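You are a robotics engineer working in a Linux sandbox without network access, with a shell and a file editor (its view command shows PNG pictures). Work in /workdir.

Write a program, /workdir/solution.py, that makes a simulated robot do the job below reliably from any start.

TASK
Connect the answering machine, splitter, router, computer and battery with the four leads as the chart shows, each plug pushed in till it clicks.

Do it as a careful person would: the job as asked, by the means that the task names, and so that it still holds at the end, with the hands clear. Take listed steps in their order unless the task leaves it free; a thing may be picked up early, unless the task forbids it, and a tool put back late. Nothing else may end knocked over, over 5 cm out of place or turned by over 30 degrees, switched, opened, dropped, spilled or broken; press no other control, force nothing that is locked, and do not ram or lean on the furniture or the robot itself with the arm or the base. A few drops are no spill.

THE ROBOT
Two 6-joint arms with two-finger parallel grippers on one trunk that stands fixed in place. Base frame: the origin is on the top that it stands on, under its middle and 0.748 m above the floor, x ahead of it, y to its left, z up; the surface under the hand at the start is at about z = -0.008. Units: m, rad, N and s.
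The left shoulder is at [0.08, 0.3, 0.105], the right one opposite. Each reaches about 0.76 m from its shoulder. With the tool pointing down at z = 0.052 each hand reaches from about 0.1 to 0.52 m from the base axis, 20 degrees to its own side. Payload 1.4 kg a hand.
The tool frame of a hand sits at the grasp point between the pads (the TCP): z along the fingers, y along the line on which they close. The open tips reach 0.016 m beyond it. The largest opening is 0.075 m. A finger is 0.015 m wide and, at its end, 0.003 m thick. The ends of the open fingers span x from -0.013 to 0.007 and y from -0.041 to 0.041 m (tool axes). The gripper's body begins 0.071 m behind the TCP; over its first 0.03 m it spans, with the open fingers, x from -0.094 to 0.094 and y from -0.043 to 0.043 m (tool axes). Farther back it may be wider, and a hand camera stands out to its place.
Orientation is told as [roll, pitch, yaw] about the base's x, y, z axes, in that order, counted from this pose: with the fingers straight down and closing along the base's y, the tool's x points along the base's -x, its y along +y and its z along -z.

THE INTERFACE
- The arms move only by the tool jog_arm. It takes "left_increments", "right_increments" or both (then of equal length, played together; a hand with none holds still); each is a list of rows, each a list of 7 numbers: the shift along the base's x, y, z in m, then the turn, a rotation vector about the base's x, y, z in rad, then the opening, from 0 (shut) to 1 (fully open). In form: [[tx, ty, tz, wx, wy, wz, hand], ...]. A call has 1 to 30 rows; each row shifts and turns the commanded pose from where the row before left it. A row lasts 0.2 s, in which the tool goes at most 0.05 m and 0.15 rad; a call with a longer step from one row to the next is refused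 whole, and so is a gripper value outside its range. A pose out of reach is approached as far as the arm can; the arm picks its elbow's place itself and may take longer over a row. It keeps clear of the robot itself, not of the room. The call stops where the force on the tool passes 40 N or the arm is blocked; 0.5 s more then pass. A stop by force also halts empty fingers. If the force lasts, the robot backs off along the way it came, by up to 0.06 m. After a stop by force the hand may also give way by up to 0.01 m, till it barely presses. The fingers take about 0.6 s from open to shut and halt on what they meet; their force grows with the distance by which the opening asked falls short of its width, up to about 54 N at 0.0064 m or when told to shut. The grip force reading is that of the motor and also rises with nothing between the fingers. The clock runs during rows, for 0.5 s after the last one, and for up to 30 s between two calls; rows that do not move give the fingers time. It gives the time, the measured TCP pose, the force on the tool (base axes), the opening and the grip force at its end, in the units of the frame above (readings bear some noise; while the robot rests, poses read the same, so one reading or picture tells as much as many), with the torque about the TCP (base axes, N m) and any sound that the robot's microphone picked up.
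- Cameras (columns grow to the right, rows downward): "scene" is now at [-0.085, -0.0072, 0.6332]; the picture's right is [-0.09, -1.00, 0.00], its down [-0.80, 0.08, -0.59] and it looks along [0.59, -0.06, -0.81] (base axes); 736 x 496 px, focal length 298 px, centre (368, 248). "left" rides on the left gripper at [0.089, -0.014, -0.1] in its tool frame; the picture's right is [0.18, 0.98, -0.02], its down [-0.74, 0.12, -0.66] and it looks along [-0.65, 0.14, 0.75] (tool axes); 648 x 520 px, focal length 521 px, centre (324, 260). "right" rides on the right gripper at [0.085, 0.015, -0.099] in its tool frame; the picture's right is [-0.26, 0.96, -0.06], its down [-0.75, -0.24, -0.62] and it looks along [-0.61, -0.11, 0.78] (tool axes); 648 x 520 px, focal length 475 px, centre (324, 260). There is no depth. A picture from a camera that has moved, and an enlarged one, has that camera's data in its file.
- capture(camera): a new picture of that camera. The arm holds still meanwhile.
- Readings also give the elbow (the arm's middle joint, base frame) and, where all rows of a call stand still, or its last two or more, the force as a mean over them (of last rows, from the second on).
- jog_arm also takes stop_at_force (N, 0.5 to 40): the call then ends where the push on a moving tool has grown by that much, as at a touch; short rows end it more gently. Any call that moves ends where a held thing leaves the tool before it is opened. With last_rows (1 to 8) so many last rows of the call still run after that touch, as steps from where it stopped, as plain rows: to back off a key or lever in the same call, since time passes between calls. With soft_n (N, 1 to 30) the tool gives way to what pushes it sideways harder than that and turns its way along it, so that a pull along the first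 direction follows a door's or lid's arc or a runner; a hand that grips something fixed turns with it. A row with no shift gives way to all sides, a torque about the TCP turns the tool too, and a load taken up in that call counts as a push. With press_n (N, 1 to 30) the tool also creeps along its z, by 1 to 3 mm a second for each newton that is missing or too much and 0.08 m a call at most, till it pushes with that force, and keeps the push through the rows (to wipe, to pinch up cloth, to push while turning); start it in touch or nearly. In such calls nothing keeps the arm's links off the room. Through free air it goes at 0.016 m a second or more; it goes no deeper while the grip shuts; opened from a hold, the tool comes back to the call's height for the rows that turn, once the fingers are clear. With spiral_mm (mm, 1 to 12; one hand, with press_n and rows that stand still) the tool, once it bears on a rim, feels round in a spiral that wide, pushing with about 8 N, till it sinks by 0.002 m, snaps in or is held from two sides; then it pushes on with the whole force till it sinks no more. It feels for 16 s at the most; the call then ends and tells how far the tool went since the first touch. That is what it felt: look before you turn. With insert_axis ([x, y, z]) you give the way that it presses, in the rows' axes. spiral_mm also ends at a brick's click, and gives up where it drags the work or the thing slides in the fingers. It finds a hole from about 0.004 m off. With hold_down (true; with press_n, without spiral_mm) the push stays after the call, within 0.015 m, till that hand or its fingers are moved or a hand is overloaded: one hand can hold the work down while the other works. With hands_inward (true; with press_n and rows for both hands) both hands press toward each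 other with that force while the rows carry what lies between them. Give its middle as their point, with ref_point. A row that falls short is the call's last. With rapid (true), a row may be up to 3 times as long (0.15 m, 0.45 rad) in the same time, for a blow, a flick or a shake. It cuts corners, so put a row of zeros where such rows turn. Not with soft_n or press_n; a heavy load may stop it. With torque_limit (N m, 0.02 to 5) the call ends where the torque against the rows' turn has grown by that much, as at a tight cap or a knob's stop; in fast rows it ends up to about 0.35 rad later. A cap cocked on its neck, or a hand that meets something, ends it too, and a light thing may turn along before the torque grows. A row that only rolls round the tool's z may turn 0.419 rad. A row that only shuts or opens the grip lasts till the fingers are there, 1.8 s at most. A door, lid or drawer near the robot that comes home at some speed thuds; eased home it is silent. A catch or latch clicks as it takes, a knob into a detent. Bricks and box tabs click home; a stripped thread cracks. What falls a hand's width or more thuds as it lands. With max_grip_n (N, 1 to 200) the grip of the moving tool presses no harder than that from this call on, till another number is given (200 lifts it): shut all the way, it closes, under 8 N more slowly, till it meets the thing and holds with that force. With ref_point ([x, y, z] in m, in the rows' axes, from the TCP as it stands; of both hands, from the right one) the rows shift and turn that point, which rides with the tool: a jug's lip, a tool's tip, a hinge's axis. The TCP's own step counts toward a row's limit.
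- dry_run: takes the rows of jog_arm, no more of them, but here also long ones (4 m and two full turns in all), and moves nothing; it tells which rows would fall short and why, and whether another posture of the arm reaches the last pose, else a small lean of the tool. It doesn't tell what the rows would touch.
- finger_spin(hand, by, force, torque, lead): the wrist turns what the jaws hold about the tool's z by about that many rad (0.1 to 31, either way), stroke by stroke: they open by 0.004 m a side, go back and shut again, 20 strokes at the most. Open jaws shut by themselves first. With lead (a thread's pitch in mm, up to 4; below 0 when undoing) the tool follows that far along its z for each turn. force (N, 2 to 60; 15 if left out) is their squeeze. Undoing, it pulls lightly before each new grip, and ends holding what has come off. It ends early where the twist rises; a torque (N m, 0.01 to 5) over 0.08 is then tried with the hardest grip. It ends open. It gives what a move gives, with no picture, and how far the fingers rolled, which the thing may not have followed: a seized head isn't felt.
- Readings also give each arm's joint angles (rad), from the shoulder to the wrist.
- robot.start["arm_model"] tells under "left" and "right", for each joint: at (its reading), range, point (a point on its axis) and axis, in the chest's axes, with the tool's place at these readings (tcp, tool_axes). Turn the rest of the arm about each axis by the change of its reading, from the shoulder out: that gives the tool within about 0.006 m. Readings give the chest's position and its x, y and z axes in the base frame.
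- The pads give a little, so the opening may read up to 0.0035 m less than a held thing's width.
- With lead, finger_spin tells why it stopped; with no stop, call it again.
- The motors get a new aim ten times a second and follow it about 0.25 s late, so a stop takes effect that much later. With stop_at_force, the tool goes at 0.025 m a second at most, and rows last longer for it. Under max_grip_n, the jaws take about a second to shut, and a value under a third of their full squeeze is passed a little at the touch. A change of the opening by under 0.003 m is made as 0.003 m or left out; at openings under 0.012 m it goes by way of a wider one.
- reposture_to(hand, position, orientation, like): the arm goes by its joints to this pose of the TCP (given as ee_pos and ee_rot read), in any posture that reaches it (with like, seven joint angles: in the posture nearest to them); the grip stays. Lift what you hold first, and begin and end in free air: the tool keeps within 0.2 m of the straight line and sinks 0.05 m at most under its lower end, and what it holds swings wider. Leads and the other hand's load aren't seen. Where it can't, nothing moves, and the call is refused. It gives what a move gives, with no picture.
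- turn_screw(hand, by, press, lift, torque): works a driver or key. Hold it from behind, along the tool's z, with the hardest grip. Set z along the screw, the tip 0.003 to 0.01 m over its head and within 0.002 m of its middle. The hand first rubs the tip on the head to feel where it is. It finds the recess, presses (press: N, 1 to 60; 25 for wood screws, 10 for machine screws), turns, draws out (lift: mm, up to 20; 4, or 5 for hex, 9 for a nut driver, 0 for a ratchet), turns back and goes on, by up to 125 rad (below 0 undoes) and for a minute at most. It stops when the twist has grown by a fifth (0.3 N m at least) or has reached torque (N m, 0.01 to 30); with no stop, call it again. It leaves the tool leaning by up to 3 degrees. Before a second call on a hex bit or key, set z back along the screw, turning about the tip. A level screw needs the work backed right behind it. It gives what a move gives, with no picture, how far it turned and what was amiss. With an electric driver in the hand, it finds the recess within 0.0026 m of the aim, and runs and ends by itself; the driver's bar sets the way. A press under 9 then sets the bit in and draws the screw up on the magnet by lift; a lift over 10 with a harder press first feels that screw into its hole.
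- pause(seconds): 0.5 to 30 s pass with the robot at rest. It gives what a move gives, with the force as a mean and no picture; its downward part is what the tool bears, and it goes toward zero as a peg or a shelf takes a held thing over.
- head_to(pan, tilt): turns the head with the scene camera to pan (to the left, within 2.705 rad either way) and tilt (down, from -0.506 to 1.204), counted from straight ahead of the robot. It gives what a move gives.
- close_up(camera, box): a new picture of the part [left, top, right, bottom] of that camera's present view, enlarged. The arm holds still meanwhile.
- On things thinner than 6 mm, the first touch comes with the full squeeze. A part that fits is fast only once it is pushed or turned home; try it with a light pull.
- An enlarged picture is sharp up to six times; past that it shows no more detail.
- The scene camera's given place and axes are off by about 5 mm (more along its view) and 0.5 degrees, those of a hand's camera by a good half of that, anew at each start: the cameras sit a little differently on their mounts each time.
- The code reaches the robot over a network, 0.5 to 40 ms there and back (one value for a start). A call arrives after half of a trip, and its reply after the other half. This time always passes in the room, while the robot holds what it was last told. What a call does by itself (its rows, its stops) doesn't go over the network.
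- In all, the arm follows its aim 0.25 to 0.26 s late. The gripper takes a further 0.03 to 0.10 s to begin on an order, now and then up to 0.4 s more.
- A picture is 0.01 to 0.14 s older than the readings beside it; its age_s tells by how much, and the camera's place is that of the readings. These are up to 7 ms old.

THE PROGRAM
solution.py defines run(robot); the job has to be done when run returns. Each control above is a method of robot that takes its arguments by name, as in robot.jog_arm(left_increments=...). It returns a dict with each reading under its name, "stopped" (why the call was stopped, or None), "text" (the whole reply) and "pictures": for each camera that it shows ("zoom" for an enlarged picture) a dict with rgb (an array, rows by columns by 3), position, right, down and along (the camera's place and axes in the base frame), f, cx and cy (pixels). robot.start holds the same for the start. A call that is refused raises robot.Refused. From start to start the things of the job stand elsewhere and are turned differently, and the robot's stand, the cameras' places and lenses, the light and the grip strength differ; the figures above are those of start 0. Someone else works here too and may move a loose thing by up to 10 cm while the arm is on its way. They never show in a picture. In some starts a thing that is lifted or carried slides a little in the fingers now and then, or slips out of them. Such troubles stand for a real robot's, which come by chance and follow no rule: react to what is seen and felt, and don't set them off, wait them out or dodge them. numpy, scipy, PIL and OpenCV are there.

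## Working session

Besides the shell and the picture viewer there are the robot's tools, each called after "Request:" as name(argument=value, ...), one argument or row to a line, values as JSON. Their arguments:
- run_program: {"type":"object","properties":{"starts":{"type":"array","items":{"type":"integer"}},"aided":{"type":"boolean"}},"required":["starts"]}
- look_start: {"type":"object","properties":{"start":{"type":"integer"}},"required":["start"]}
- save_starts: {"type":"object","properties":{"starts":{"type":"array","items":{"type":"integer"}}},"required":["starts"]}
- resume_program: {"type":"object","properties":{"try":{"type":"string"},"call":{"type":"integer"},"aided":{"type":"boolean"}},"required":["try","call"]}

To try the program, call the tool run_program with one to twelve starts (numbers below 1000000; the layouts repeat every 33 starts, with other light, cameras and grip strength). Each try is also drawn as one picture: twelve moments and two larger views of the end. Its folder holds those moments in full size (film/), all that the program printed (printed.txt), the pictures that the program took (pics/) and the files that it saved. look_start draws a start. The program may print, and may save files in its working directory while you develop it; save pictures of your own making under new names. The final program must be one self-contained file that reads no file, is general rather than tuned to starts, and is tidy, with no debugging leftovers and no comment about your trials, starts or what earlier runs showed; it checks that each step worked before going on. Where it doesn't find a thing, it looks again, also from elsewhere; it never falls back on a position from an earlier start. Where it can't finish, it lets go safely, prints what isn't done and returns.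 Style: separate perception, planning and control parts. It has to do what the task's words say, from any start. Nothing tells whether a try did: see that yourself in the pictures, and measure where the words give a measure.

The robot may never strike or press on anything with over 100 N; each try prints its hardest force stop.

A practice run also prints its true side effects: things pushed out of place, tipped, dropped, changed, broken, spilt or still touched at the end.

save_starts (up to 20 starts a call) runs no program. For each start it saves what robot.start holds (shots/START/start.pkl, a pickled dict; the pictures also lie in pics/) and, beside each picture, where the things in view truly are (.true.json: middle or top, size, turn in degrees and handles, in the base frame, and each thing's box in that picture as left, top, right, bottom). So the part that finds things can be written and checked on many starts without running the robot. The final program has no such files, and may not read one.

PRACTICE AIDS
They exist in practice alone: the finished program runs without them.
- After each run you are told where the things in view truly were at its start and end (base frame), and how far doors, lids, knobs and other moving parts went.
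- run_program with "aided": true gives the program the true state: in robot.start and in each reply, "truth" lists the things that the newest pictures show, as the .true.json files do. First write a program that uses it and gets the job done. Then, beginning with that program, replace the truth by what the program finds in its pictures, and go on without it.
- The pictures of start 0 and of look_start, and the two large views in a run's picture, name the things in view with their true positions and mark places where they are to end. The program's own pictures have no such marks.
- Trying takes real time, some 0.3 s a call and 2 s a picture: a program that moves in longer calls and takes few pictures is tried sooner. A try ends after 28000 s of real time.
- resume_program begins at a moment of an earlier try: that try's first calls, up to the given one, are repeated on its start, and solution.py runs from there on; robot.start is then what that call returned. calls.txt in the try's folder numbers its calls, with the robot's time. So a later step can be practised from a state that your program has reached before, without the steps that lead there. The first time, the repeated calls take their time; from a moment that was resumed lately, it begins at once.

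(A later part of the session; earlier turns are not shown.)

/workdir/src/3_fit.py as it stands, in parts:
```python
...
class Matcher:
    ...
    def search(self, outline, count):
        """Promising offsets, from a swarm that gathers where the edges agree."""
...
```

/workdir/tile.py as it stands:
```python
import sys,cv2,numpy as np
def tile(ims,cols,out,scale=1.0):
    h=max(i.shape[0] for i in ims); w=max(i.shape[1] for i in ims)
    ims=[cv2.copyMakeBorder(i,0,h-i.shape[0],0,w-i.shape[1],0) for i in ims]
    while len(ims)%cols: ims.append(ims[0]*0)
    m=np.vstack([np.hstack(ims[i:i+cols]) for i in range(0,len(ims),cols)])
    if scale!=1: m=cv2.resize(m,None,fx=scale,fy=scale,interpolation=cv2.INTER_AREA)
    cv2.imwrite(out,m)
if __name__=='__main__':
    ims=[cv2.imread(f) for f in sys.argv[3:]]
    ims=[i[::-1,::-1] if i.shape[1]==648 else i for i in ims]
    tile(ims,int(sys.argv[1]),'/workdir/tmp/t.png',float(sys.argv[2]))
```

Request:
run_program(
  starts=[0],
  aided=true,
)

```text
start 0: the program ran to its end; ended at 590 s after 605 calls; force stops 0; side effects: none; picture: runs/013_start0/film.png
truly, at the start (base frame, m): white phone lead middle [0.171, 0.247, -0.004]; white phone plug middle [0.241, 0.251, -0.002], turned -139.0 degrees; white phone plug middle [0.239, 0.131, -0.001], turned -134.0 degrees; grey phone lead middle [0.218, 0.136, -0.005]; grey phone plug middle [0.319, 0.178, -0.002], turned -101.0 degrees; grey phone plug middle [0.297, 0.06, -0.002], turned -101.0 degrees; yellow network lead middle [0.251, -0.025, -0.005]; yellow network plug middle [0.355, 0.01, -0.002], turned -104.0 degrees; yellow network plug middle [0.325, -0.106, -0.002], turned -104.0 degrees; black power lead middle [0.224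, -0.301, -0.005]; black power plug middle [0.325, -0.202, -0.002], turned -61.0 degrees; black power plug middle [0.299, -0.37, -0.002], turned -87.0 degrees; wiring chart middle [0.669, 0.009, 0.16], turned -86.0 degrees
truly, at the end (base frame, m): white phone lead middle [0.304, 0.255, 0.02]; white phone plug middle [0.39, 0.309, 0.038], turned -86.0 degrees; white phone plug middle [0.396, 0.211, 0.038], turned -86.0 degrees; grey phone lead middle [0.314, 0.124, 0.017]; grey phone plug middle [0.399, 0.168, 0.038], turned -86.0 degrees; grey phone plug middle [0.404, 0.093, 0.038], turned -86.0 degrees; yellow network lead middle [0.325, -0.04, 0.02]; yellow network plug middle [0.408, 0.043, 0.038], turned -86.0 degrees; yellow network plug middle [0.418, -0.111, 0.038], turned -87.0 degrees; black power lead middle [0.336, -0.119, 0.024]; black power plug middle [0.41, -0.007, 0.038], turned -86.0 degrees; black power plug middle [0.424, -0.219, 0.038], turned -86.0 degrees
```

```bash
cd /workdir && cat > summ.py <<'E'
import sys,re
for run in sys.argv[1:]:
    print('==',run); line=''
    for l in open(run+'/log.txt'):
        l=l.rstrip()
        if l.startswith('STEP'):
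            print(line); line=re.sub(r"\s+"," ",l).replace("'","").replace('[ ','[').replace(' ]',']'); line=re.sub(r'(\d\d)\.\d?',r'\1',line)+' |'
        elif l.startswith('  fit'):
            w=l.split(); line+=f' {dict(panel="P",grip="g",plug="p")[w[1]]}{float(w[3])*100:.0f}'
        elif l.startswith(' gap'): line+=' gap'+l.split()[1]
        elif l.startswith(' seen'): line+=' S'
        elif l.startswith('PUSH'): line+=' OK' if 'True' in l else ' NOCLICK'
        elif l.startswith('  dry'): line+=' d'
        elif l.startswith('   #'):
            if 'heard' in l: line+=' '+re.search(r"'heard': '([^']*)",l)[1]+'@'+str(round(sum(float(x)**2 for x in re.search(r'F \[([^]]*)',l)[1].split())**.5))
            if 'stopped' in l: line+=' STOP'+l.split()[0]+re.search(r"hand\):([^;']*)|$",l)[0][6:70]
            if 'short' in l: line+=' SHORT'+l.split()[0]
        elif not l.startswith(' hold'): line+=' <'+re.sub(r"\s+"," ",l)+'>'
    print(line)
E
python3 summ.py runs/013_start0; python3 tile.py 3 0.38 runs/013_start0/dbg/*top.jpg; du -sh runs/013_start0
```

```text
== runs/013_start0
 P74 P76 S
STEP#16 cpu 5 (left, grey, MODEM, [-81 126 6.1] [2. -0.4 -14], grip, [0.5, 0.0]) | g85 P91 P89 P94 P91 p86 p86 p82 P59 p81 P64 p81 P66 gap4.9 snap@16 OK P63 gap-0.2 P76 S
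STEP#72 cpu 11 (left, white, PHONE, [-151 84 6.] [-0.6 -0.1 -42], grip, [0.5, 0.0]) | P84 p88 p85 p74 P73 p65 P74 p68 P76 gap5.3 snap@14 OK P76 gap1.1 P74 S
STEP#115 cpu 16 (left, white, LINE, [-103 228 6.1] [0. -0.3 -1.4], grip, [0.5, 0.0]) | P82 p87 p87 p71 P80 p79 P83 p77 P82 p80 P84 gap5.4 snap@13 OK P85 gap1.4 P75 S
STEP#161 cpu 21 (right, yellow, LAN, [-94 -159 6.1] [0.3 -0.2 -18], grip, [0.5, 0.0]) | g87 P93 P88 P94 P90 p89 p90 p85 P78 p85 P76 p83 P76 p83 P76 p84 P81 gap7.1 snap@16 OK P81 gap1.1 P74 S
STEP#241 cpu 28 (left, yellow, LAN, [-55 -46 6.2] [-1.4 -0.5 0.9], grip, [0.5, 0.0]) | P88 p87 p88 p83 P70 p82 P72 p83 P72 p83 P70 gap6.6 NOCLICK P65 p80 P61 p81 P65 p81 P64 p82 P65 gap3.3 NOCLICK P69 p77 P70 p82 P71 p82 P62 p84 P64 gap7.0 snap@24 OK P64 gap0.3 P74 S
STEP#353 cpu 37 (left, grey, DSL, [-111 9.8 6.] [4.9 -0.1 -15], grip, [0.5, 0.0]) | P78 p85 p86 p83 P52 p81 P50 p81 P50 p79 P52 p79 P52 gap12.0 NOCLICK P49 p79 P51 p80 P50 p78 P51 p80 P50 gap4.6 snap@12 OK P62 gap-0.0 P73 S
STEP#436 cpu 45 (right, black, OUTPUT, [-137 -417 6.] [-1.5 0.3 -1.7], grip, [0.5, 0.0]) | P93 p82 p84 p77 P72 p80 P70 p79 P72 p78 P76 gap8.9 NOCLICK P71 p76 P70 gap8.7 NOCLICK P67 p78 P72 p77 P72 p78 P77 gap8.7 NOCLICK P69 p78 P74 p77 P78 gap9.4 NOCLICK P71 p79 P73 p78 P71 p78 P76 gap6.6 snap@15 OK P75 gap0.9 P73 S
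STEP#545 cpu 55 (right, black, POWER, [-103 -246 6.] [-0.7 0.1 -5.4], grip, [0.5, 0.0]) | P77 p85 p85 p75 P57 p73 P52 p73 P56 p70 P56 p70 P63 gap6.5 snap@14 OK P56 gap0.6 <All four leads are plugged in.>
187M	runs/013_start0
```

View /workdir/tmp/t.png

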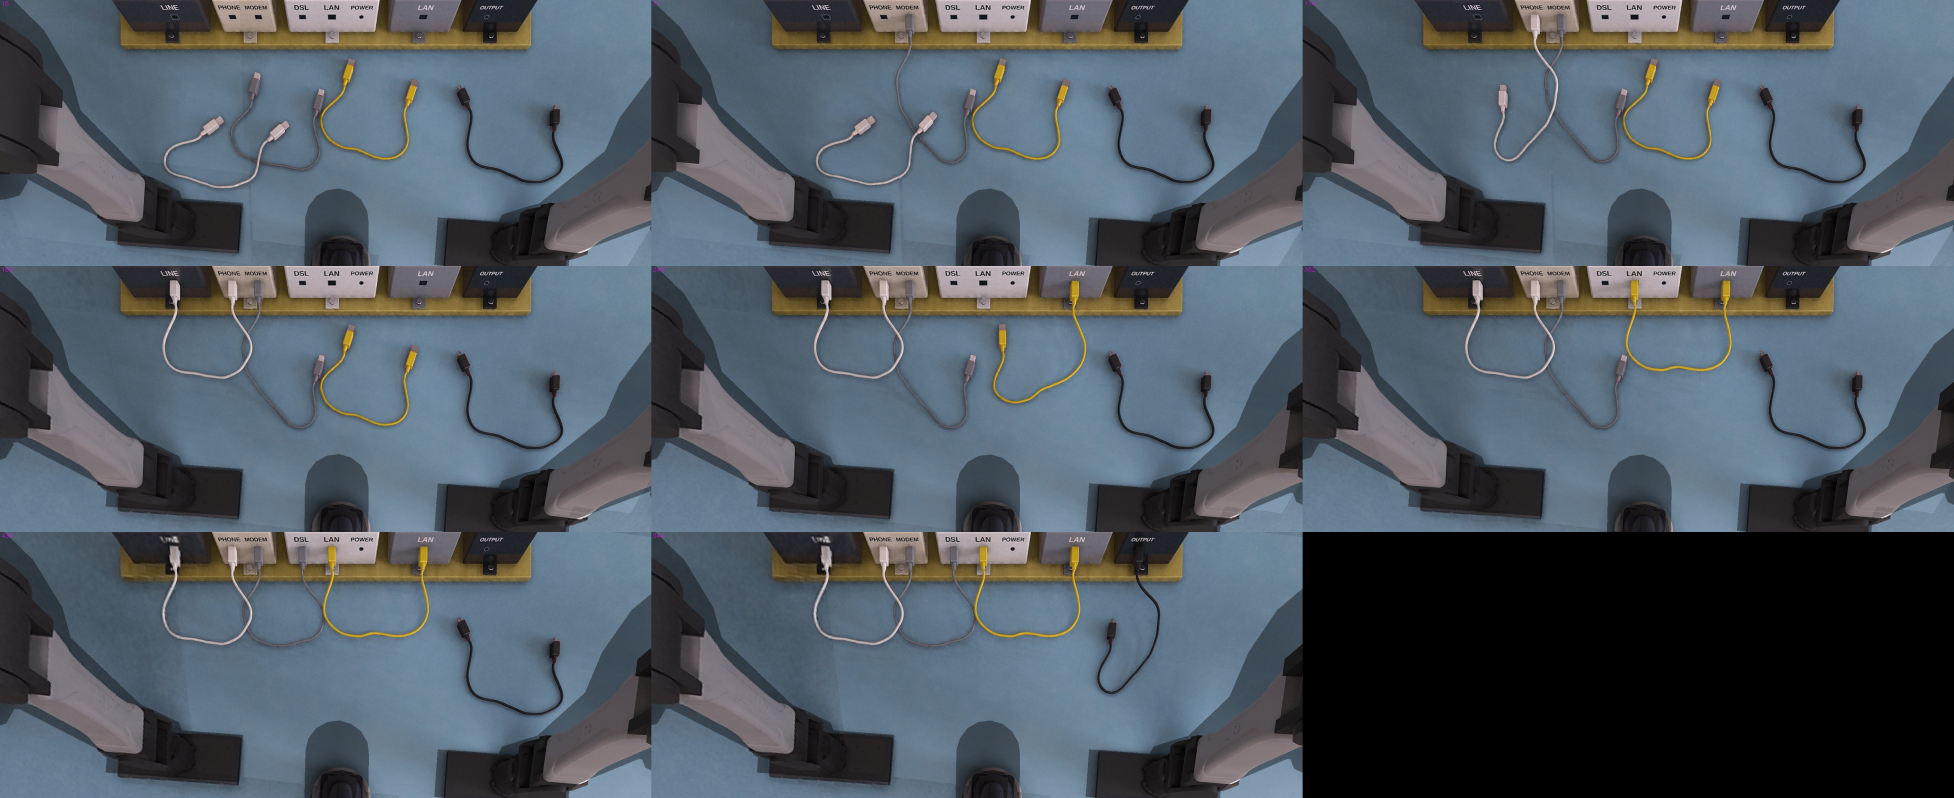

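```bash
cd /workdir && ls && wc -l src/*.py && cat build.sh && cat devsol.py && cat hooks.py && cat summ.py
```

```text
__pycache__
build.sh
bundle.py
dev.py
devsol.py
e1.py
ex.py
hooks.py
kin.py
mont.py
pics
runs
shots
sol.py
solution.py
src
start0
summ.py
tile.py
tmp
viz.py
  167 src/1_geometry.py
  149 src/2_shapes.py
  188 src/3_fit.py
  204 src/4_scene.py
  135 src/5_kin.py
  194 src/6_plan.py
  184 src/7_arm.py
  282 src/8_job.py
 1503 total
#!/bin/bash
cd /workdir; cat src/[0-9]*.py > sol.py
import sys; sys.path.insert(0,'/workdir')
import hooks, sol
def run(robot):
    sol.MOST_ROUNDS=16
    sol.run(hooks.install(robot))
"""dev only: logs calls and fits, saves overlays"""
import sys,os,cv2,time,numpy as np,sol,viz,dev
from sol import *
np.set_printoptions(precision=1,suppress=True,linewidth=220)
LOG=None
def log(*a): print(*a,file=LOG)
def fmt(T):
    return f"{T[:3,3]*1000} {Rotation.from_matrix(T[:3,:3]).as_euler('xyz',degrees=True)}"
J=[1,92,cv2.IMWRITE_JPEG_SAMPLING_FACTOR,cv2.IMWRITE_JPEG_SAMPLING_FACTOR_444]
def after(owner,name):
    def deco(g):
        if not hasattr(owner,name): return
        f=getattr(owner,name)
        def w(*a,**k):
            r=f(*a,**k); g(r,*a,**k); return r
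        setattr(owner,name,w)
    return deco
def install(robot):
    global LOG
    LOG=open('log.txt','w',buffering=1); sys.stdout=LOG; os.makedirs('dbg',exist_ok=True)
    rec=dev.Rec(robot)
    @after(Arm,'jog')
    def _(r,s,steps,**o):
        h=s.hand
        ex={k:v for k,v in r.items() if not k.startswith(('left_','right_','left joints','right joints','chest','head','text','truth','pict','time_s','stops so','stopped in')) and v is not None}
        log(f"   #{rec.n} {r['time_s']} {h[0]} d{np.sum(steps,0)[:3]*1000}",fmt(s.pose@frame(turn=FINGERS_DOWN)),'F',np.array(r[h+'_force']),'op',round(r[h+'_opening']*1000,1),o or '',ex or '')
    @after(Matcher,'best')
    def _(f,s,*a,**k):
        name='panel' if s.shape is PANEL else 'grip' if len(s.shape.solids)==5 else 'plug'
        if s.view.size[0]<400: return
        log(f"  fit#{rec.n} {name} sup {f.support:.2f} n {f.count} off {f.offset}")
        crop=None; up=1
        if name=='plug':
            c=transform(f.pose,(-.012,0,0)); r=0.03*s.view.focal/c[2]; crop=(*np.clip(s.view.project(c),0,s.view.size-1),r); up=150/r
        cv2.imwrite(f'dbg/{rec.n:04d}_{name}.jpg',viz.draw(s.view,[(s.shape,f.pose,s.covers)],up=up,crop=crop,flip=s.view.size[0]!=736 or name=='plug',text=f'{rec.n} {f.support:.2f}'),J)
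    surveys=[]
    @after(Job,'survey')
    def _(r,*a,**k): surveys.append(r)
    @after(sol,'distinct')
    def _(r,plugs):
        S=surveys[-1]
        log(f' seen#{rec.n}',[(p.lead[0],round(float(p.quality),2)) for p in r])
        cv2.imwrite(f'dbg/{rec.n:04d}_top.jpg',viz.draw(View(S.view.rgb*(.6+.4*S.in_sight[...,None]),S.view.focal,S.view.centre,S.view.stated),[(PLUGS[p.lead],S.to_camera@p.pose,(),(0,0,255)) for p in r],flip=False,text=str(rec.n),agree=False),J)
    @after(sol,'next_step')
    def _(r,*a,**k):
        log(f'STEP#{rec.n} cpu {time.process_time():.0f}',r and (r.arm.hand,r.plug.lead,r.socket.label,fmt(r.plug.pose),'grip',attitude(r.grip)[:2].round(2).tolist()))
    @after(Handling,'check_hold')
    def _(r,s,*a,**k): log(' hold',fmt(s.step.grip@s.hold),'at',fmt(inverse(facing(s.socket,0))@s.arm.pose@s.hold))
    @after(Handling,'home_in')
    def _(r,s): log(' hold0',fmt(s.step.grip@r),'plug',fmt(s.arm.pose@r))
    @after(Handling,'gap')
    def _(r,s): log(' gap',round(r*1000,1))
    @after(Handling,'push')
    def _(r,s,*a): log('PUSH',s.lead,r)
    @after(sol,'resting_place')
    def _(r,step,hold,*a): log('LAY',None if r is None else fmt(r@hold))
    @after(Link,'call')
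    def _(r,s,c,**k):
        if c=='dry_run' and 'short' in r['text']: log('  dry',r['text'][:130])
    return rec
import sys,re
for run in sys.argv[1:]:
    print('==',run); line=''
    for l in open(run+'/log.txt'):
        l=l.rstrip()
        if l.startswith('STEP'):
            print(line); line=re.sub(r"\s+"," ",l).replace("'","").replace('[ ','[').replace(' ]',']'); line=re.sub(r'(\d\d)\.\d?',r'\1',line)+' |'
        elif l.startswith('  fit'):
            w=l.split(); line+=f' {dict(panel="P",grip="g",plug="p")[w[1]]}{float(w[3])*100:.0f}'
        elif l.startswith(' gap'): line+=' gap'+l.split()[1]
        elif l.startswith(' seen'): line+=' S'
        elif l.startswith('PUSH'): line+=' OK' if 'True' in l else ' NOCLICK'
        elif l.startswith('  dry'): line+=' d'
        elif l.startswith('   #'):
            if 'heard' in l: line+=' '+re.search(r"'heard': '([^']*)",l)[1]+'@'+str(round(sum(float(x)**2 for x in re.search(r'F \[([^]]*)',l)[1].split())**.5))
            if 'stopped' in l: line+=' STOP'+l.split()[0]+re.search(r"hand\):([^;']*)|$",l)[0][6:70]
            if 'short' in l: line+=' SHORT'+l.split()[0]
        elif not l.startswith(' hold'): line+=' <'+re.sub(r"\s+"," ",l)+'>'
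    print(line)
```

```bash
cd /workdir && cat src/1_geometry.py src/2_shapes.py src/3_fit.py
```

```text
"""Connect five devices with four leads, as their wiring chart shows.

Parts: geometry, shapes of the things, perception, planning, control, and the job itself.
Poses are 4 x 4 matrices, twists are (shift, turn) 6-vectors; units are m, rad, N and s.
"""
import itertools
from collections import namedtuple
from functools import cached_property

import cv2
import numpy as np
from scipy import ndimage
from scipy.spatial import ConvexHull
from scipy.spatial.transform import Rotation

# ======================================================================================
# Geometry
# ======================================================================================

MM = 0.001
DEG = np.pi / 180


def frame(place=(0, 0, 0), turn=(0, 0, 0)):
    """The pose at a place, turned by a rotation vector or matrix."""
    pose = np.eye(4)
    turn = np.asarray(turn, float)
    pose[:3, :3] = turn if turn.ndim == 2 else cv2.Rodrigues(turn)[0]
    pose[:3, 3] = place
    return pose


def inverse(pose):
    return frame(-pose[:3, :3].T @ pose[:3, 3], pose[:3, :3].T)


def transform(pose, points):
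    return np.asarray(points) @ pose[:3, :3].T + pose[:3, 3]


def raised(pose, height):
    return frame((0, 0, height)) @ pose


def heading(pose):
    return np.arctan2(pose[1, 0], pose[0, 0])


def wrap(angle):
    return (angle + np.pi) % (2 * np.pi) - np.pi


def unit(vectors):
    return vectors / np.maximum(np.linalg.norm(vectors, axis=-1, keepdims=True), 1e-12)


def difference(goal, pose):
    """The shift and the turn on the spot that take a pose to a goal."""
    turn = Rotation.from_matrix(goal[:3, :3] @ pose[:3, :3].T).as_rotvec()
    return np.r_[goal[:3, 3] - pose[:3, 3], turn]


def stepped(pose, step):
    """The pose after a shift and a turn on the spot."""
    return frame(pose[:3, 3] + step[:3], frame(turn=step[3:])[:3, :3] @ pose[:3, :3])


def screw(twist):
    """The motion that a twist makes."""
    shift, turn = twist[:3], twist[3:]
    swing = np.cross(turn, shift)
    return frame(shift + swing / 2 + np.cross(turn, swing) / 6, turn)


def twists(pose, shifts=1.0, turns=1.0):
    """Six twists (columns): shifts along and turns about the axes of a pose, of given sizes."""
    axes = pose[:3, :3]
    basis = np.block([[axes, np.cross(pose[:3, 3], axes.T).T], [np.zeros((3, 3)), axes]])
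    return basis * np.r_[np.broadcast_to(shifts, 3), np.broadcast_to(turns, 3)]


def grid(*axes):
    return np.array(list(itertools.product(*axes)), float)


class Solid:
    """A convex body."""

    def __init__(self, corners):
        self.corners = np.asarray(corners, float)
        hull = ConvexHull(self.corners)
        self.faces = hull.equations
        self.planes = np.unique(hull.equations.round(6), axis=0)
        ridges = [(face, other, *np.delete(hull.simplices[face], k))
                  for face, others in enumerate(hull.neighbors)
                  for k, other in enumerate(others) if face < other]
        self.sides, self.ends = np.hsplit(np.array(ridges), 2)
        self.sharp = np.prod(self.faces[self.sides, :3], axis=1).sum(axis=1) < 0.5

    def lines(self, eye):
        """The outline and the sharp ridges that an eye sees, as pairs of points."""
        seen = (self.faces @ np.r_[eye, 1] > 0)[self.sides].sum(axis=1)
        return self.corners[self.ends[(seen == 1) | (seen == 2) & self.sharp]]

    def clearance(self, points):
        """How far points lie outside the body, at least."""
        return (points @ self.planes[:, :3].T + self.planes[:, 3]).max(axis=-1)

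    def hides(self, eye, points, margin=-0.1 * MM):
        """Which points the body, grown by a margin, hides from an eye."""
        rate = (points - eye) @ self.planes[:, :3].T + 1e-15
        crossing = (margin - self.planes @ np.r_[eye, 1]) / rate
        enter = np.where(rate < 0, crossing, 0).max(axis=1)
        leave = np.where(rate > 0, crossing, 1).min(axis=1)
        return enter < leave


def box(xs, ys, zs, radius=0.0):
    """A box with the given extents and rounded edges."""
    corners = grid(xs, ys, zs)
    if not radius:
        return Solid(corners)
    outward = np.sign(corners - corners.mean(axis=0))[:, None]
    octant = unit(np.array([p for p in grid(*[range(4)] * 3) if p.sum() == 3]))
    return Solid((corners[:, None] + radius * outward * (octant - 1)).reshape(-1, 3))


def circle(count=16):
    angles = np.arange(count) * 2 * np.pi / count
    return np.c_[np.cos(angles), np.sin(angles)]


BALL = unit(grid(*[(-1, 0, 1)] * 3))


def cone(xs, radii):
    """A round body along x."""
    return Solid([(x, *(radius * p)) for x, radius in zip(xs, radii) for p in circle()])


class Shape:
    """A thing to look for: convex bodies, and printed loops with the dark side on their left."""

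    def __init__(self, solids, loops=()):
        self.solids = list(solids)
        marks = [np.stack([loop, np.roll(loop, -1, axis=0)], axis=1) for loop in loops]
        self.marks = np.concatenate(marks + [np.zeros((0, 2, 3))])

    def hides(self, eye, points, margin=-0.1 * MM):
        return np.any([solid.hides(eye, points, margin) for solid in self.solids], axis=0)

    def clearance(self, points):
        return np.min([solid.clearance(points) for solid in self.solids], axis=0)

    def edges(self, eye, spacing):
        """Points on the edges, that angle apart: places, directions, and which are printed."""
        lines = np.concatenate([self.marks] + [solid.lines(eye) for solid in self.solids])
        rays = unit(lines - eye)
        span = np.linalg.norm(rays[:, 1] - rays[:, 0], axis=1) + 1e-12
        total = np.cumsum(span)
        at = np.arange(spacing / 2, total[-1], spacing)
        line = np.searchsorted(total, at)
        along = lines[line, 1] - lines[line, 0]
        points = lines[line, 1] - along * ((total[line] - at) / span[line])[:, None]
        return points, unit(along), line < len(self.marks)


# ======================================================================================
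# Shapes of the things
# ======================================================================================
# Panel frame: origin on the table under the middle of the devices' fronts, x into the
# sockets, z up.  Plug frame: origin where nose and body meet, x along the nose, z up.

Device = namedtuple("Device", "middle width depth top shade vents")
Socket = namedtuple("Socket", "device label y kind")
Kind = namedtuple("Kind", "length nose hole round")

BOARD = ((-0.022, 0.134), (-0.3714, 0.3714), (0.0005, 0.012))
DEVICES = {
    "answering machine": Device(0.276, 0.140, 0.115, 0.078, 0.25, None),
    "splitter": Device(0.1355, 0.0952, 0.070, 0.078, 0.9, None),
    "router": Device(-0.0121, 0.1554, 0.115, 0.078, 1.0, (0.058, 0.00985, 0.056)),
    "computer": Device(-0.1677, 0.1102, 0.110, 0.078, 0.55, (0.0553, 0.00945, 0.0397)),
    "battery": Device(-0.2961, 0.0996, 0.120, 0.0868, 0.15, None),
}
PHONE = Kind(0.011, (0.0096, 0.0064), (0.0110, 0.0077), False)
NETWORK = Kind(0.011, (0.0117, 0.0079), (0.0131, 0.0090), False)
POWER = Kind(0.009, (0.0055, 0.0055), (0.0065, 0.0065), True)
SOCKET_FRONT, SOCKET_HEIGHT, SOCKET_RIM = -0.0007, 0.046, 0.0009
CHART = {
    "white": (Socket("answering machine", "LINE", 0.2560, PHONE),
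              Socket("splitter", "PHONE", 0.1578, PHONE)),
    "grey": (Socket("splitter", "MODEM", 0.1136, PHONE),
             Socket("router", "DSL", 0.0380, PHONE)),
    "yellow": (Socket("router", "LAN", -0.0121, NETWORK),
               Socket("computer", "LAN", -0.1676, NETWORK)),
    "black": (Socket("router", "POWER", -0.0622, POWER),
              Socket("battery", "OUTPUT", -0.2760, POWER)),
}
SOCKETS = [socket for pair in CHART.values() for socket in pair]

# The labels' letters: advance and pen strokes (x, y, x, y, ...) in hundredths of an em.
LETTERS = {
    "A": (72, (10, 6, 36, 63, 63, 6), (20, 23, 52, 23)),
    "D": (72, (14, 6, 14, 63, 35, 63, 54, 55, 61, 35, 54, 14, 35, 6, 14, 6)),
    "E": (67, (54, 63, 14, 63, 14, 6, 56, 6), (14, 35, 51, 35)),
    "H": (72, (14, 6, 14, 63), (58, 6, 58, 63), (14, 35, 58, 35)),
    "I": (28, (14, 6, 14, 63)),
    "L": (61, (14, 63, 14, 6, 51, 6)),
    "M": (83, (13, 6, 13, 63, 19, 63, 42, 6, 64, 63, 70, 63, 70, 6)),
    "N": (72, (13, 6, 13, 63, 17, 63, 55, 6, 59, 6, 59, 63)),
    "O": (78, (39, 5, 19, 13, 11, 35, 19, 56, 39, 64, 59, 56, 66, 35, 59, 13, 39, 5)),
    "P": (67, (14, 6, 14, 63, 40, 63, 52, 59, 56, 47, 52, 35, 40, 30, 14, 30)),
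    "R": (72, (14, 6, 14, 63, 43, 63, 55, 59, 59, 48, 54, 36, 43, 32, 14, 32), (43, 32, 60, 6)),
    "S": (67, (53, 53, 47, 62, 33, 64, 19, 61, 13, 50, 19, 41, 47, 30, 55, 20, 49, 8, 33, 5,
               18, 8, 10, 17)),
    "T": (61, (8, 63, 53, 63), (31, 63, 31, 6)),
    "U": (72, (13, 63, 13, 25, 19, 10, 36, 5, 52, 10, 59, 25, 59, 63)),
    "W": (94, (8, 63, 25, 6, 47, 63, 69, 6, 86, 63)),
}
LABEL_RISE, LABEL_EM, LABEL_WIDTH = 0.0177, 0.0128, 0.036
SQUARE = np.array([(-1, -1), (1, -1), (1, 1), (-1, 1)], float)


def label_loops(text):
    """The outlines of a label about its middle (right, up), with the ink on their left."""
    ink, cursor = np.zeros((100, 100 * len(text)), np.uint8), 10
    for letter in text:
        advance, *strokes = LETTERS[letter]
        cv2.polylines(ink, [np.reshape(s, (-1, 2)) + (cursor, 15) for s in strokes], False, 1)
        cursor += advance
    ink = cv2.dilate(ink, np.ones((11, 15), np.uint8))
    left, low, width, height = cv2.boundingRect(ink)
    middle = (left + (width - 1) / 2, low + (height - 1) / 2)
    scale = min(LABEL_EM / 100, LABEL_WIDTH / (width - 1))
    outlines, _ = cv2.findContours(ink, cv2.RETR_LIST, cv2.CHAIN_APPROX_NONE)
    return [(cv2.approxPolyDP(o, 1.0, True)[::-1, 0] - middle) * scale for o in outlines]


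def mouth(socket):
    """The socket's mouth in the panel frame; a plug that is home has this pose."""
    return frame((SOCKET_FRONT, socket.y, SOCKET_HEIGHT))


def socket_loops(socket):
    """The hole, its light rim and its label, on the device's front."""
    shade = DEVICES[socket.device].shade
    form = circle() if socket.kind.round else SQUARE
    half = np.array(socket.kind.hole) / 2
    loops = [form * half]
    if shade < 0.4:
        loops.append(form[::-1] * (half + SOCKET_RIM))
    for loop in label_loops(socket.label):
        loops.append((loop if shade > 0.7 else loop[::-1]) + (0, LABEL_RISE))
    return [transform(mouth(socket), loop @ [(0, -1, 0), (0, 0, 1)]) for loop in loops]


def device_box(device, radius=0.0):
    sides = (device.middle - device.width / 2, device.middle + device.width / 2)
    return box((0, device.depth), sides, (0.0125, device.top), radius)


def panel_shape():
    solids = [box(*BOARD, 0.002)]
    loops = [loop for socket in SOCKETS for loop in socket_loops(socket)]
    for device in DEVICES.values():
        tab = (device.middle - 0.012, device.middle + 0.012)
        solids += [device_box(device, 0.0028), box((-0.0183, 0.004), tab, (0.012, 0.0147), 0.0005)]
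        if device.vents:
            first, pitch, reach = device.vents
            loops += [np.c_[SQUARE * (0.002, reach) + (first + k * pitch, device.middle),
                            [device.top] * 4] for k in range(5)]
    return Shape(solids, loops)


PLUG_LENGTH, PLUG_WIDTH, PLUG_HEIGHT, BOOT_LENGTH = 0.026, 0.013, 0.012, 0.010
PLUG_MIDDLE = frame((-PLUG_LENGTH / 2, 0, 0))


def apart(plug, other):
    """The distance between two plugs' middles."""
    return np.linalg.norm(((plug - other) @ PLUG_MIDDLE)[:3, 3])


def lying(x, y, yaw):
    return frame((x, y, PLUG_HEIGHT / 2), (0, 0, yaw))


def plug_shape(kind):
    both = np.array([-0.5, 0.5])
    body = box((-PLUG_LENGTH, 0), both * PLUG_WIDTH, both * PLUG_HEIGHT, 0.002)
    boot = cone((-PLUG_LENGTH - BOOT_LENGTH, MM - PLUG_LENGTH), (0.0028, 0.0042))
    if kind.round:
        nose = cone((0, kind.length), [kind.nose[0] / 2] * 2)
    else:
        nose = box((0, kind.length), both * kind.nose[0], both * kind.nose[1])
    return Shape([body, nose, boot])


def gripper_shape(opening):
    """The fingers and the gripper's body, in the tool frame."""
    # Each wedge is given by its two ends: z, least and most x, inner and outer y, in mm.
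    wedges = (((13.6, -6.0, 5.3, -0.2, 2.7), (-60, -79.8, 3.9, 2.5, 16.8)),
              ((-2.2, -14.6, 5.0, 3.0, 4.0), (-60, -57.8, 4.4, 6.0, 27.9)))
    solids = [Solid([(x * MM, side * (opening / 2 + y * MM), end[0] * MM)
                     for end in wedge for x in end[1:3] for y in end[3:]])
              for side in (1, -1) for wedge in wedges]
    for solid in solids:
        solid.sharp[:] = False
    return Shape(solids + [box((-0.094, 0.007), (-0.066, 0.066), (-0.11, -0.056))])


PANEL = panel_shape()
PLUGS = {lead: plug_shape(pair[0].kind) for lead, pair in CHART.items()}


# ======================================================================================
# Perception: fitting shapes to pictures
# ======================================================================================

DIRECTIONS = 16
Outline = namedtuple("Outline", "pixels normals printed flow")
Fit = namedtuple("Fit", "pose offset information support count score")


class View:
    """A picture with its camera (x right, y down, z along)."""

    def __init__(self, rgb, focal, centre, stated):
        self.rgb, self.focal, self.centre, self.stated = rgb, focal, centre, stated
        self.size = np.array(rgb.shape[1::-1])
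        self.lens = np.c_[np.eye(3, 2) * focal, [*centre, 1]]

    @classmethod
    def of(cls, picture):
        left, _, right = np.linalg.svd(np.c_[picture["right"], picture["down"], picture["along"]])
        return cls(np.asarray(picture["rgb"], np.float32), picture["f"],
                   np.array([picture["cx"], picture["cy"]]) - 0.5,
                   frame(picture["position"], left @ right))

    def around(self, pixel, reach):
        left, top = np.clip(pixel - reach, 0, self.size - 2 * reach).astype(int)
        return View(self.rgb[top:top + 2 * reach, left:left + 2 * reach], self.focal,
                    self.centre - (left, top), self.stated)

    def project(self, points):
        return self.centre + self.focal * points[..., :2] / np.maximum(points[..., 2:], 1e-4)

    def rays(self, pixels):
        return np.c_[(pixels - self.centre) / self.focal, np.ones(len(pixels))]

    def shows(self, pixels, border=3):
        return np.all((pixels >= border) & (pixels <= self.size - 1 - border), axis=-1)

    @staticmethod
    def sample(image, pixels):
        return cv2.remap(image, pixels.astype(np.float32), None, cv2.INTER_LINEAR,
                         borderMode=cv2.BORDER_REPLICATE)

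    @cached_property
    def channels(self):
        """Brightness and two opponent colours."""
        mix = np.float32([[0.33, 0.45, 0.22], [0.45, 0.0, -0.45], [-0.22, 0.44, -0.22]])
        return cv2.GaussianBlur(self.rgb @ mix.T, (0, 0), 0.9)

    @cached_property
    def slopes(self):
        return [cv2.Scharr(self.channels, -1, *d, scale=1 / 32) for d in ((1, 0), (0, 1))]

    @cached_property
    def faintest(self):
        """The least slope that counts as an edge, well above the picture's grain."""
        return max(1.0, 3.2 * np.median(np.hypot(*self.slopes)[::4, ::4, 0]))

    @cached_property
    def edge_distances(self):
        """Distance to the next edge, by the direction it brightens in; then either way round."""
        strongest = np.hypot(*self.slopes).argmax(axis=2)[..., None]
        dx, dy = (np.take_along_axis(slope, strongest, 2)[..., 0] for slope in self.slopes)
        edges = cv2.Canny(np.int16(dx * 64), np.int16(dy * 64), 64 * self.faintest,
                          110 * self.faintest, L2gradient=True)
        rows, columns = np.nonzero(edges)
        angles = np.arctan2(dy[rows, columns], dx[rows, columns])
        maps = []
        for k in range(DIRECTIONS):
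            alike = np.abs(wrap(angles - k * 2 * np.pi / DIRECTIONS)) < 22 * DEG
            free = np.ones(edges.shape, np.uint8)
            free[rows[alike], columns[alike]] = 0
            maps.append(np.uint8(np.minimum(cv2.distanceTransform(free, cv2.DIST_L2, 3), 63) * 4))
        maps = np.array(maps)
        return np.concatenate([maps, np.minimum(maps, np.roll(maps, DIRECTIONS // 2, axis=0))])


class Matcher:
    """Finds a shape's pose in a camera's frame, near a guess.

    The columns of `spread` are twists, one standard deviation long, by which the guess may be
    off.  `covers` lists what may stand in the way, as (shape, pose, margin).
    """

    def __init__(self, view, shape, guess, spread, covers=(), spacing=3.0):
        self.view, self.shape, self.guess, self.spread = view, shape, guess, spread
        self.covers, self.spacing = covers, spacing

    def pose(self, offset):
        return screw(self.spread @ offset) @ self.guess

    def outline(self, offset):
        """The edges in sight, and how their pixels flow as the offset changes."""
        view, pose = self.view, self.pose(offset)
        eye = inverse(pose)[:3, 3]
        local, along, printed = self.shape.edges(eye, self.spacing / view.focal)
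        points = transform(pose, local)
        seen = np.flatnonzero(view.shows(view.project(points)))
        seen = seen[~self.shape.hides(eye, local[seen])]
        for shape, where, margin in self.covers:
            back = inverse(where)
            seen = seen[~shape.hides(back[:3, 3], transform(back, points[seen]), margin)]
        points, along = points[seen], along[seen] @ pose[:3, :3].T
        pixels = view.project(points)
        ahead = unit(view.project(points + 1e-5 * along) - pixels)
        motion = self.spread[:3].T + np.cross(self.spread[3:].T, points[:, None])
        flow = (view.project(points[:, None] + 1e-3 * motion) - pixels[:, None]) / 1e-3
        return Outline(pixels, ahead[:, ::-1] * (-1, 1), printed[seen], flow)

    def agreement(self, outline, steps, tolerance):
        """For each step from the outline's offset, how well each of its points meets an edge."""
        pixels = outline.pixels + np.tensordot(steps, outline.flow, (1, 1))
        inside = np.clip(np.rint(pixels), 0, self.view.size - 1).astype(np.int32)
        angles = np.arctan2(outline.normals[:, 1], outline.normals[:, 0])
        layer = np.rint(angles * DIRECTIONS / (2 * np.pi)).astype(int) % DIRECTIONS
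        layer += DIRECTIONS * ~outline.printed
        worth = np.float32(np.exp(-0.5 * (np.arange(256) / 4 / tolerance) ** 2))
        return worth[self.view.edge_distances[layer, inside[..., 1], inside[..., 0]]]

    def search(self, outline, count):
        """Promising offsets, from a swarm that gathers where the edges agree."""
        outline = Outline(*(part[::len(part) // 300 + 1] for part in outline))
        metric = np.einsum("nik,njk->ij", outline.flow, outline.flow) / len(outline.flow)
        sizes, modes = np.linalg.eigh(metric)
        sizes = np.sqrt(np.maximum(sizes, 1e-9))
        random = np.random.default_rng(0)
        tolerance = np.clip(sizes[-1] / 3, 2.0, 9.0)
        number = int(np.clip(20 * np.prod(1 + 1.5 * sizes / tolerance), 300, 6000))
        swarm = random.normal(size=(number, len(sizes))) * 1.3
        while True:
            worth = self.agreement(outline, swarm, tolerance).mean(axis=1)
            swarm = swarm[np.argsort(0.004 * (swarm ** 2).sum(axis=1) - worth)]
            leaders = []
            while len(swarm) and len(leaders) < 10:
                leaders.append(swarm[0])
                distances = np.linalg.norm((swarm - swarm[0]) @ modes * sizes, axis=1)
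                swarm = swarm[distances > 1.5 * tolerance + 1]
            if tolerance < 1.8:
                return leaders[:count]
            stir = random.normal(size=(100, len(sizes))) * np.minimum(0.6 * tolerance / sizes, 0.7)
            stir[0] = 0
            swarm = (np.array(leaders)[:, None] + stir @ modes.T).reshape(-1, len(sizes))
            tolerance *= 0.75

    def gaps(self, outline, reach):
        """How far along each normal the likeliest edge lies, and whether there is one."""
        view = self.view
        steps = np.arange(-reach - 0.5, reach + 0.6, 0.5)
        pixels = outline.pixels[:, None] + steps[:, None] * outline.normals[:, None]
        across = sum(view.sample(slope, pixels) * outline.normals[:, k, None, None]
                     for k, slope in enumerate(view.slopes))
        slope = np.where(outline.printed[:, None], across[..., 0], np.linalg.norm(across, axis=2))
        before, middle, after = slope[:, :-2], slope[:, 1:-1], slope[:, 2:]
        peak = (middle >= before) & (middle > after) & (middle > view.faintest)
        worth = peak * np.sqrt(np.abs(middle)) * np.exp(-(steps[1:-1] / reach) ** 2)
        best = np.arange(len(slope)), worth.argmax(axis=1)
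        bend = np.maximum(2 * middle[best] - before[best] - after[best], 1e-6)
        between = np.clip(0.25 * (after[best] - before[best]) / bend, -0.25, 0.25)
        return steps[1:-1][best[1]] + between, peak[best]

    def settle(self, offset):
        """Pull the outline onto the picture's edges."""
        information = np.zeros((len(offset), len(offset)))
        for reach in (5, 3, 2, 2):
            outline = self.outline(offset)
            if len(outline.pixels) < 10:
                return Fit(self.pose(offset), offset, information, 0.0, 0, -1.0)
            rate = np.einsum("nik,nk->ni", outline.flow, outline.normals)
            step = np.zeros(len(offset))
            for _ in range(3):
                moved = outline._replace(pixels=outline.pixels + step @ outline.flow)
                gap, found = self.gaps(moved, reach)
                weight = found / (1 + (gap / (0.35 * reach)) ** 2) * self.spacing / 4
                information = rate.T @ (rate * weight[:, None])
                step += np.linalg.solve(information + np.eye(len(offset)),
                                        rate.T @ (weight * gap) - offset - step)
            offset = offset + step
        support = float(self.agreement(outline, step[None], 1.5).mean())
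        return Fit(self.pose(offset), offset, information, support, len(outline.pixels),
                   support - 0.004 * offset @ offset)

    def best(self, tries=3):
        origin = np.zeros(self.spread.shape[1])
        outline = self.outline(origin)
        starts = self.search(outline, tries) if len(outline.pixels) >= 10 else [origin]
        return max(map(self.settle, starts), key=lambda fit: fit.score)
```

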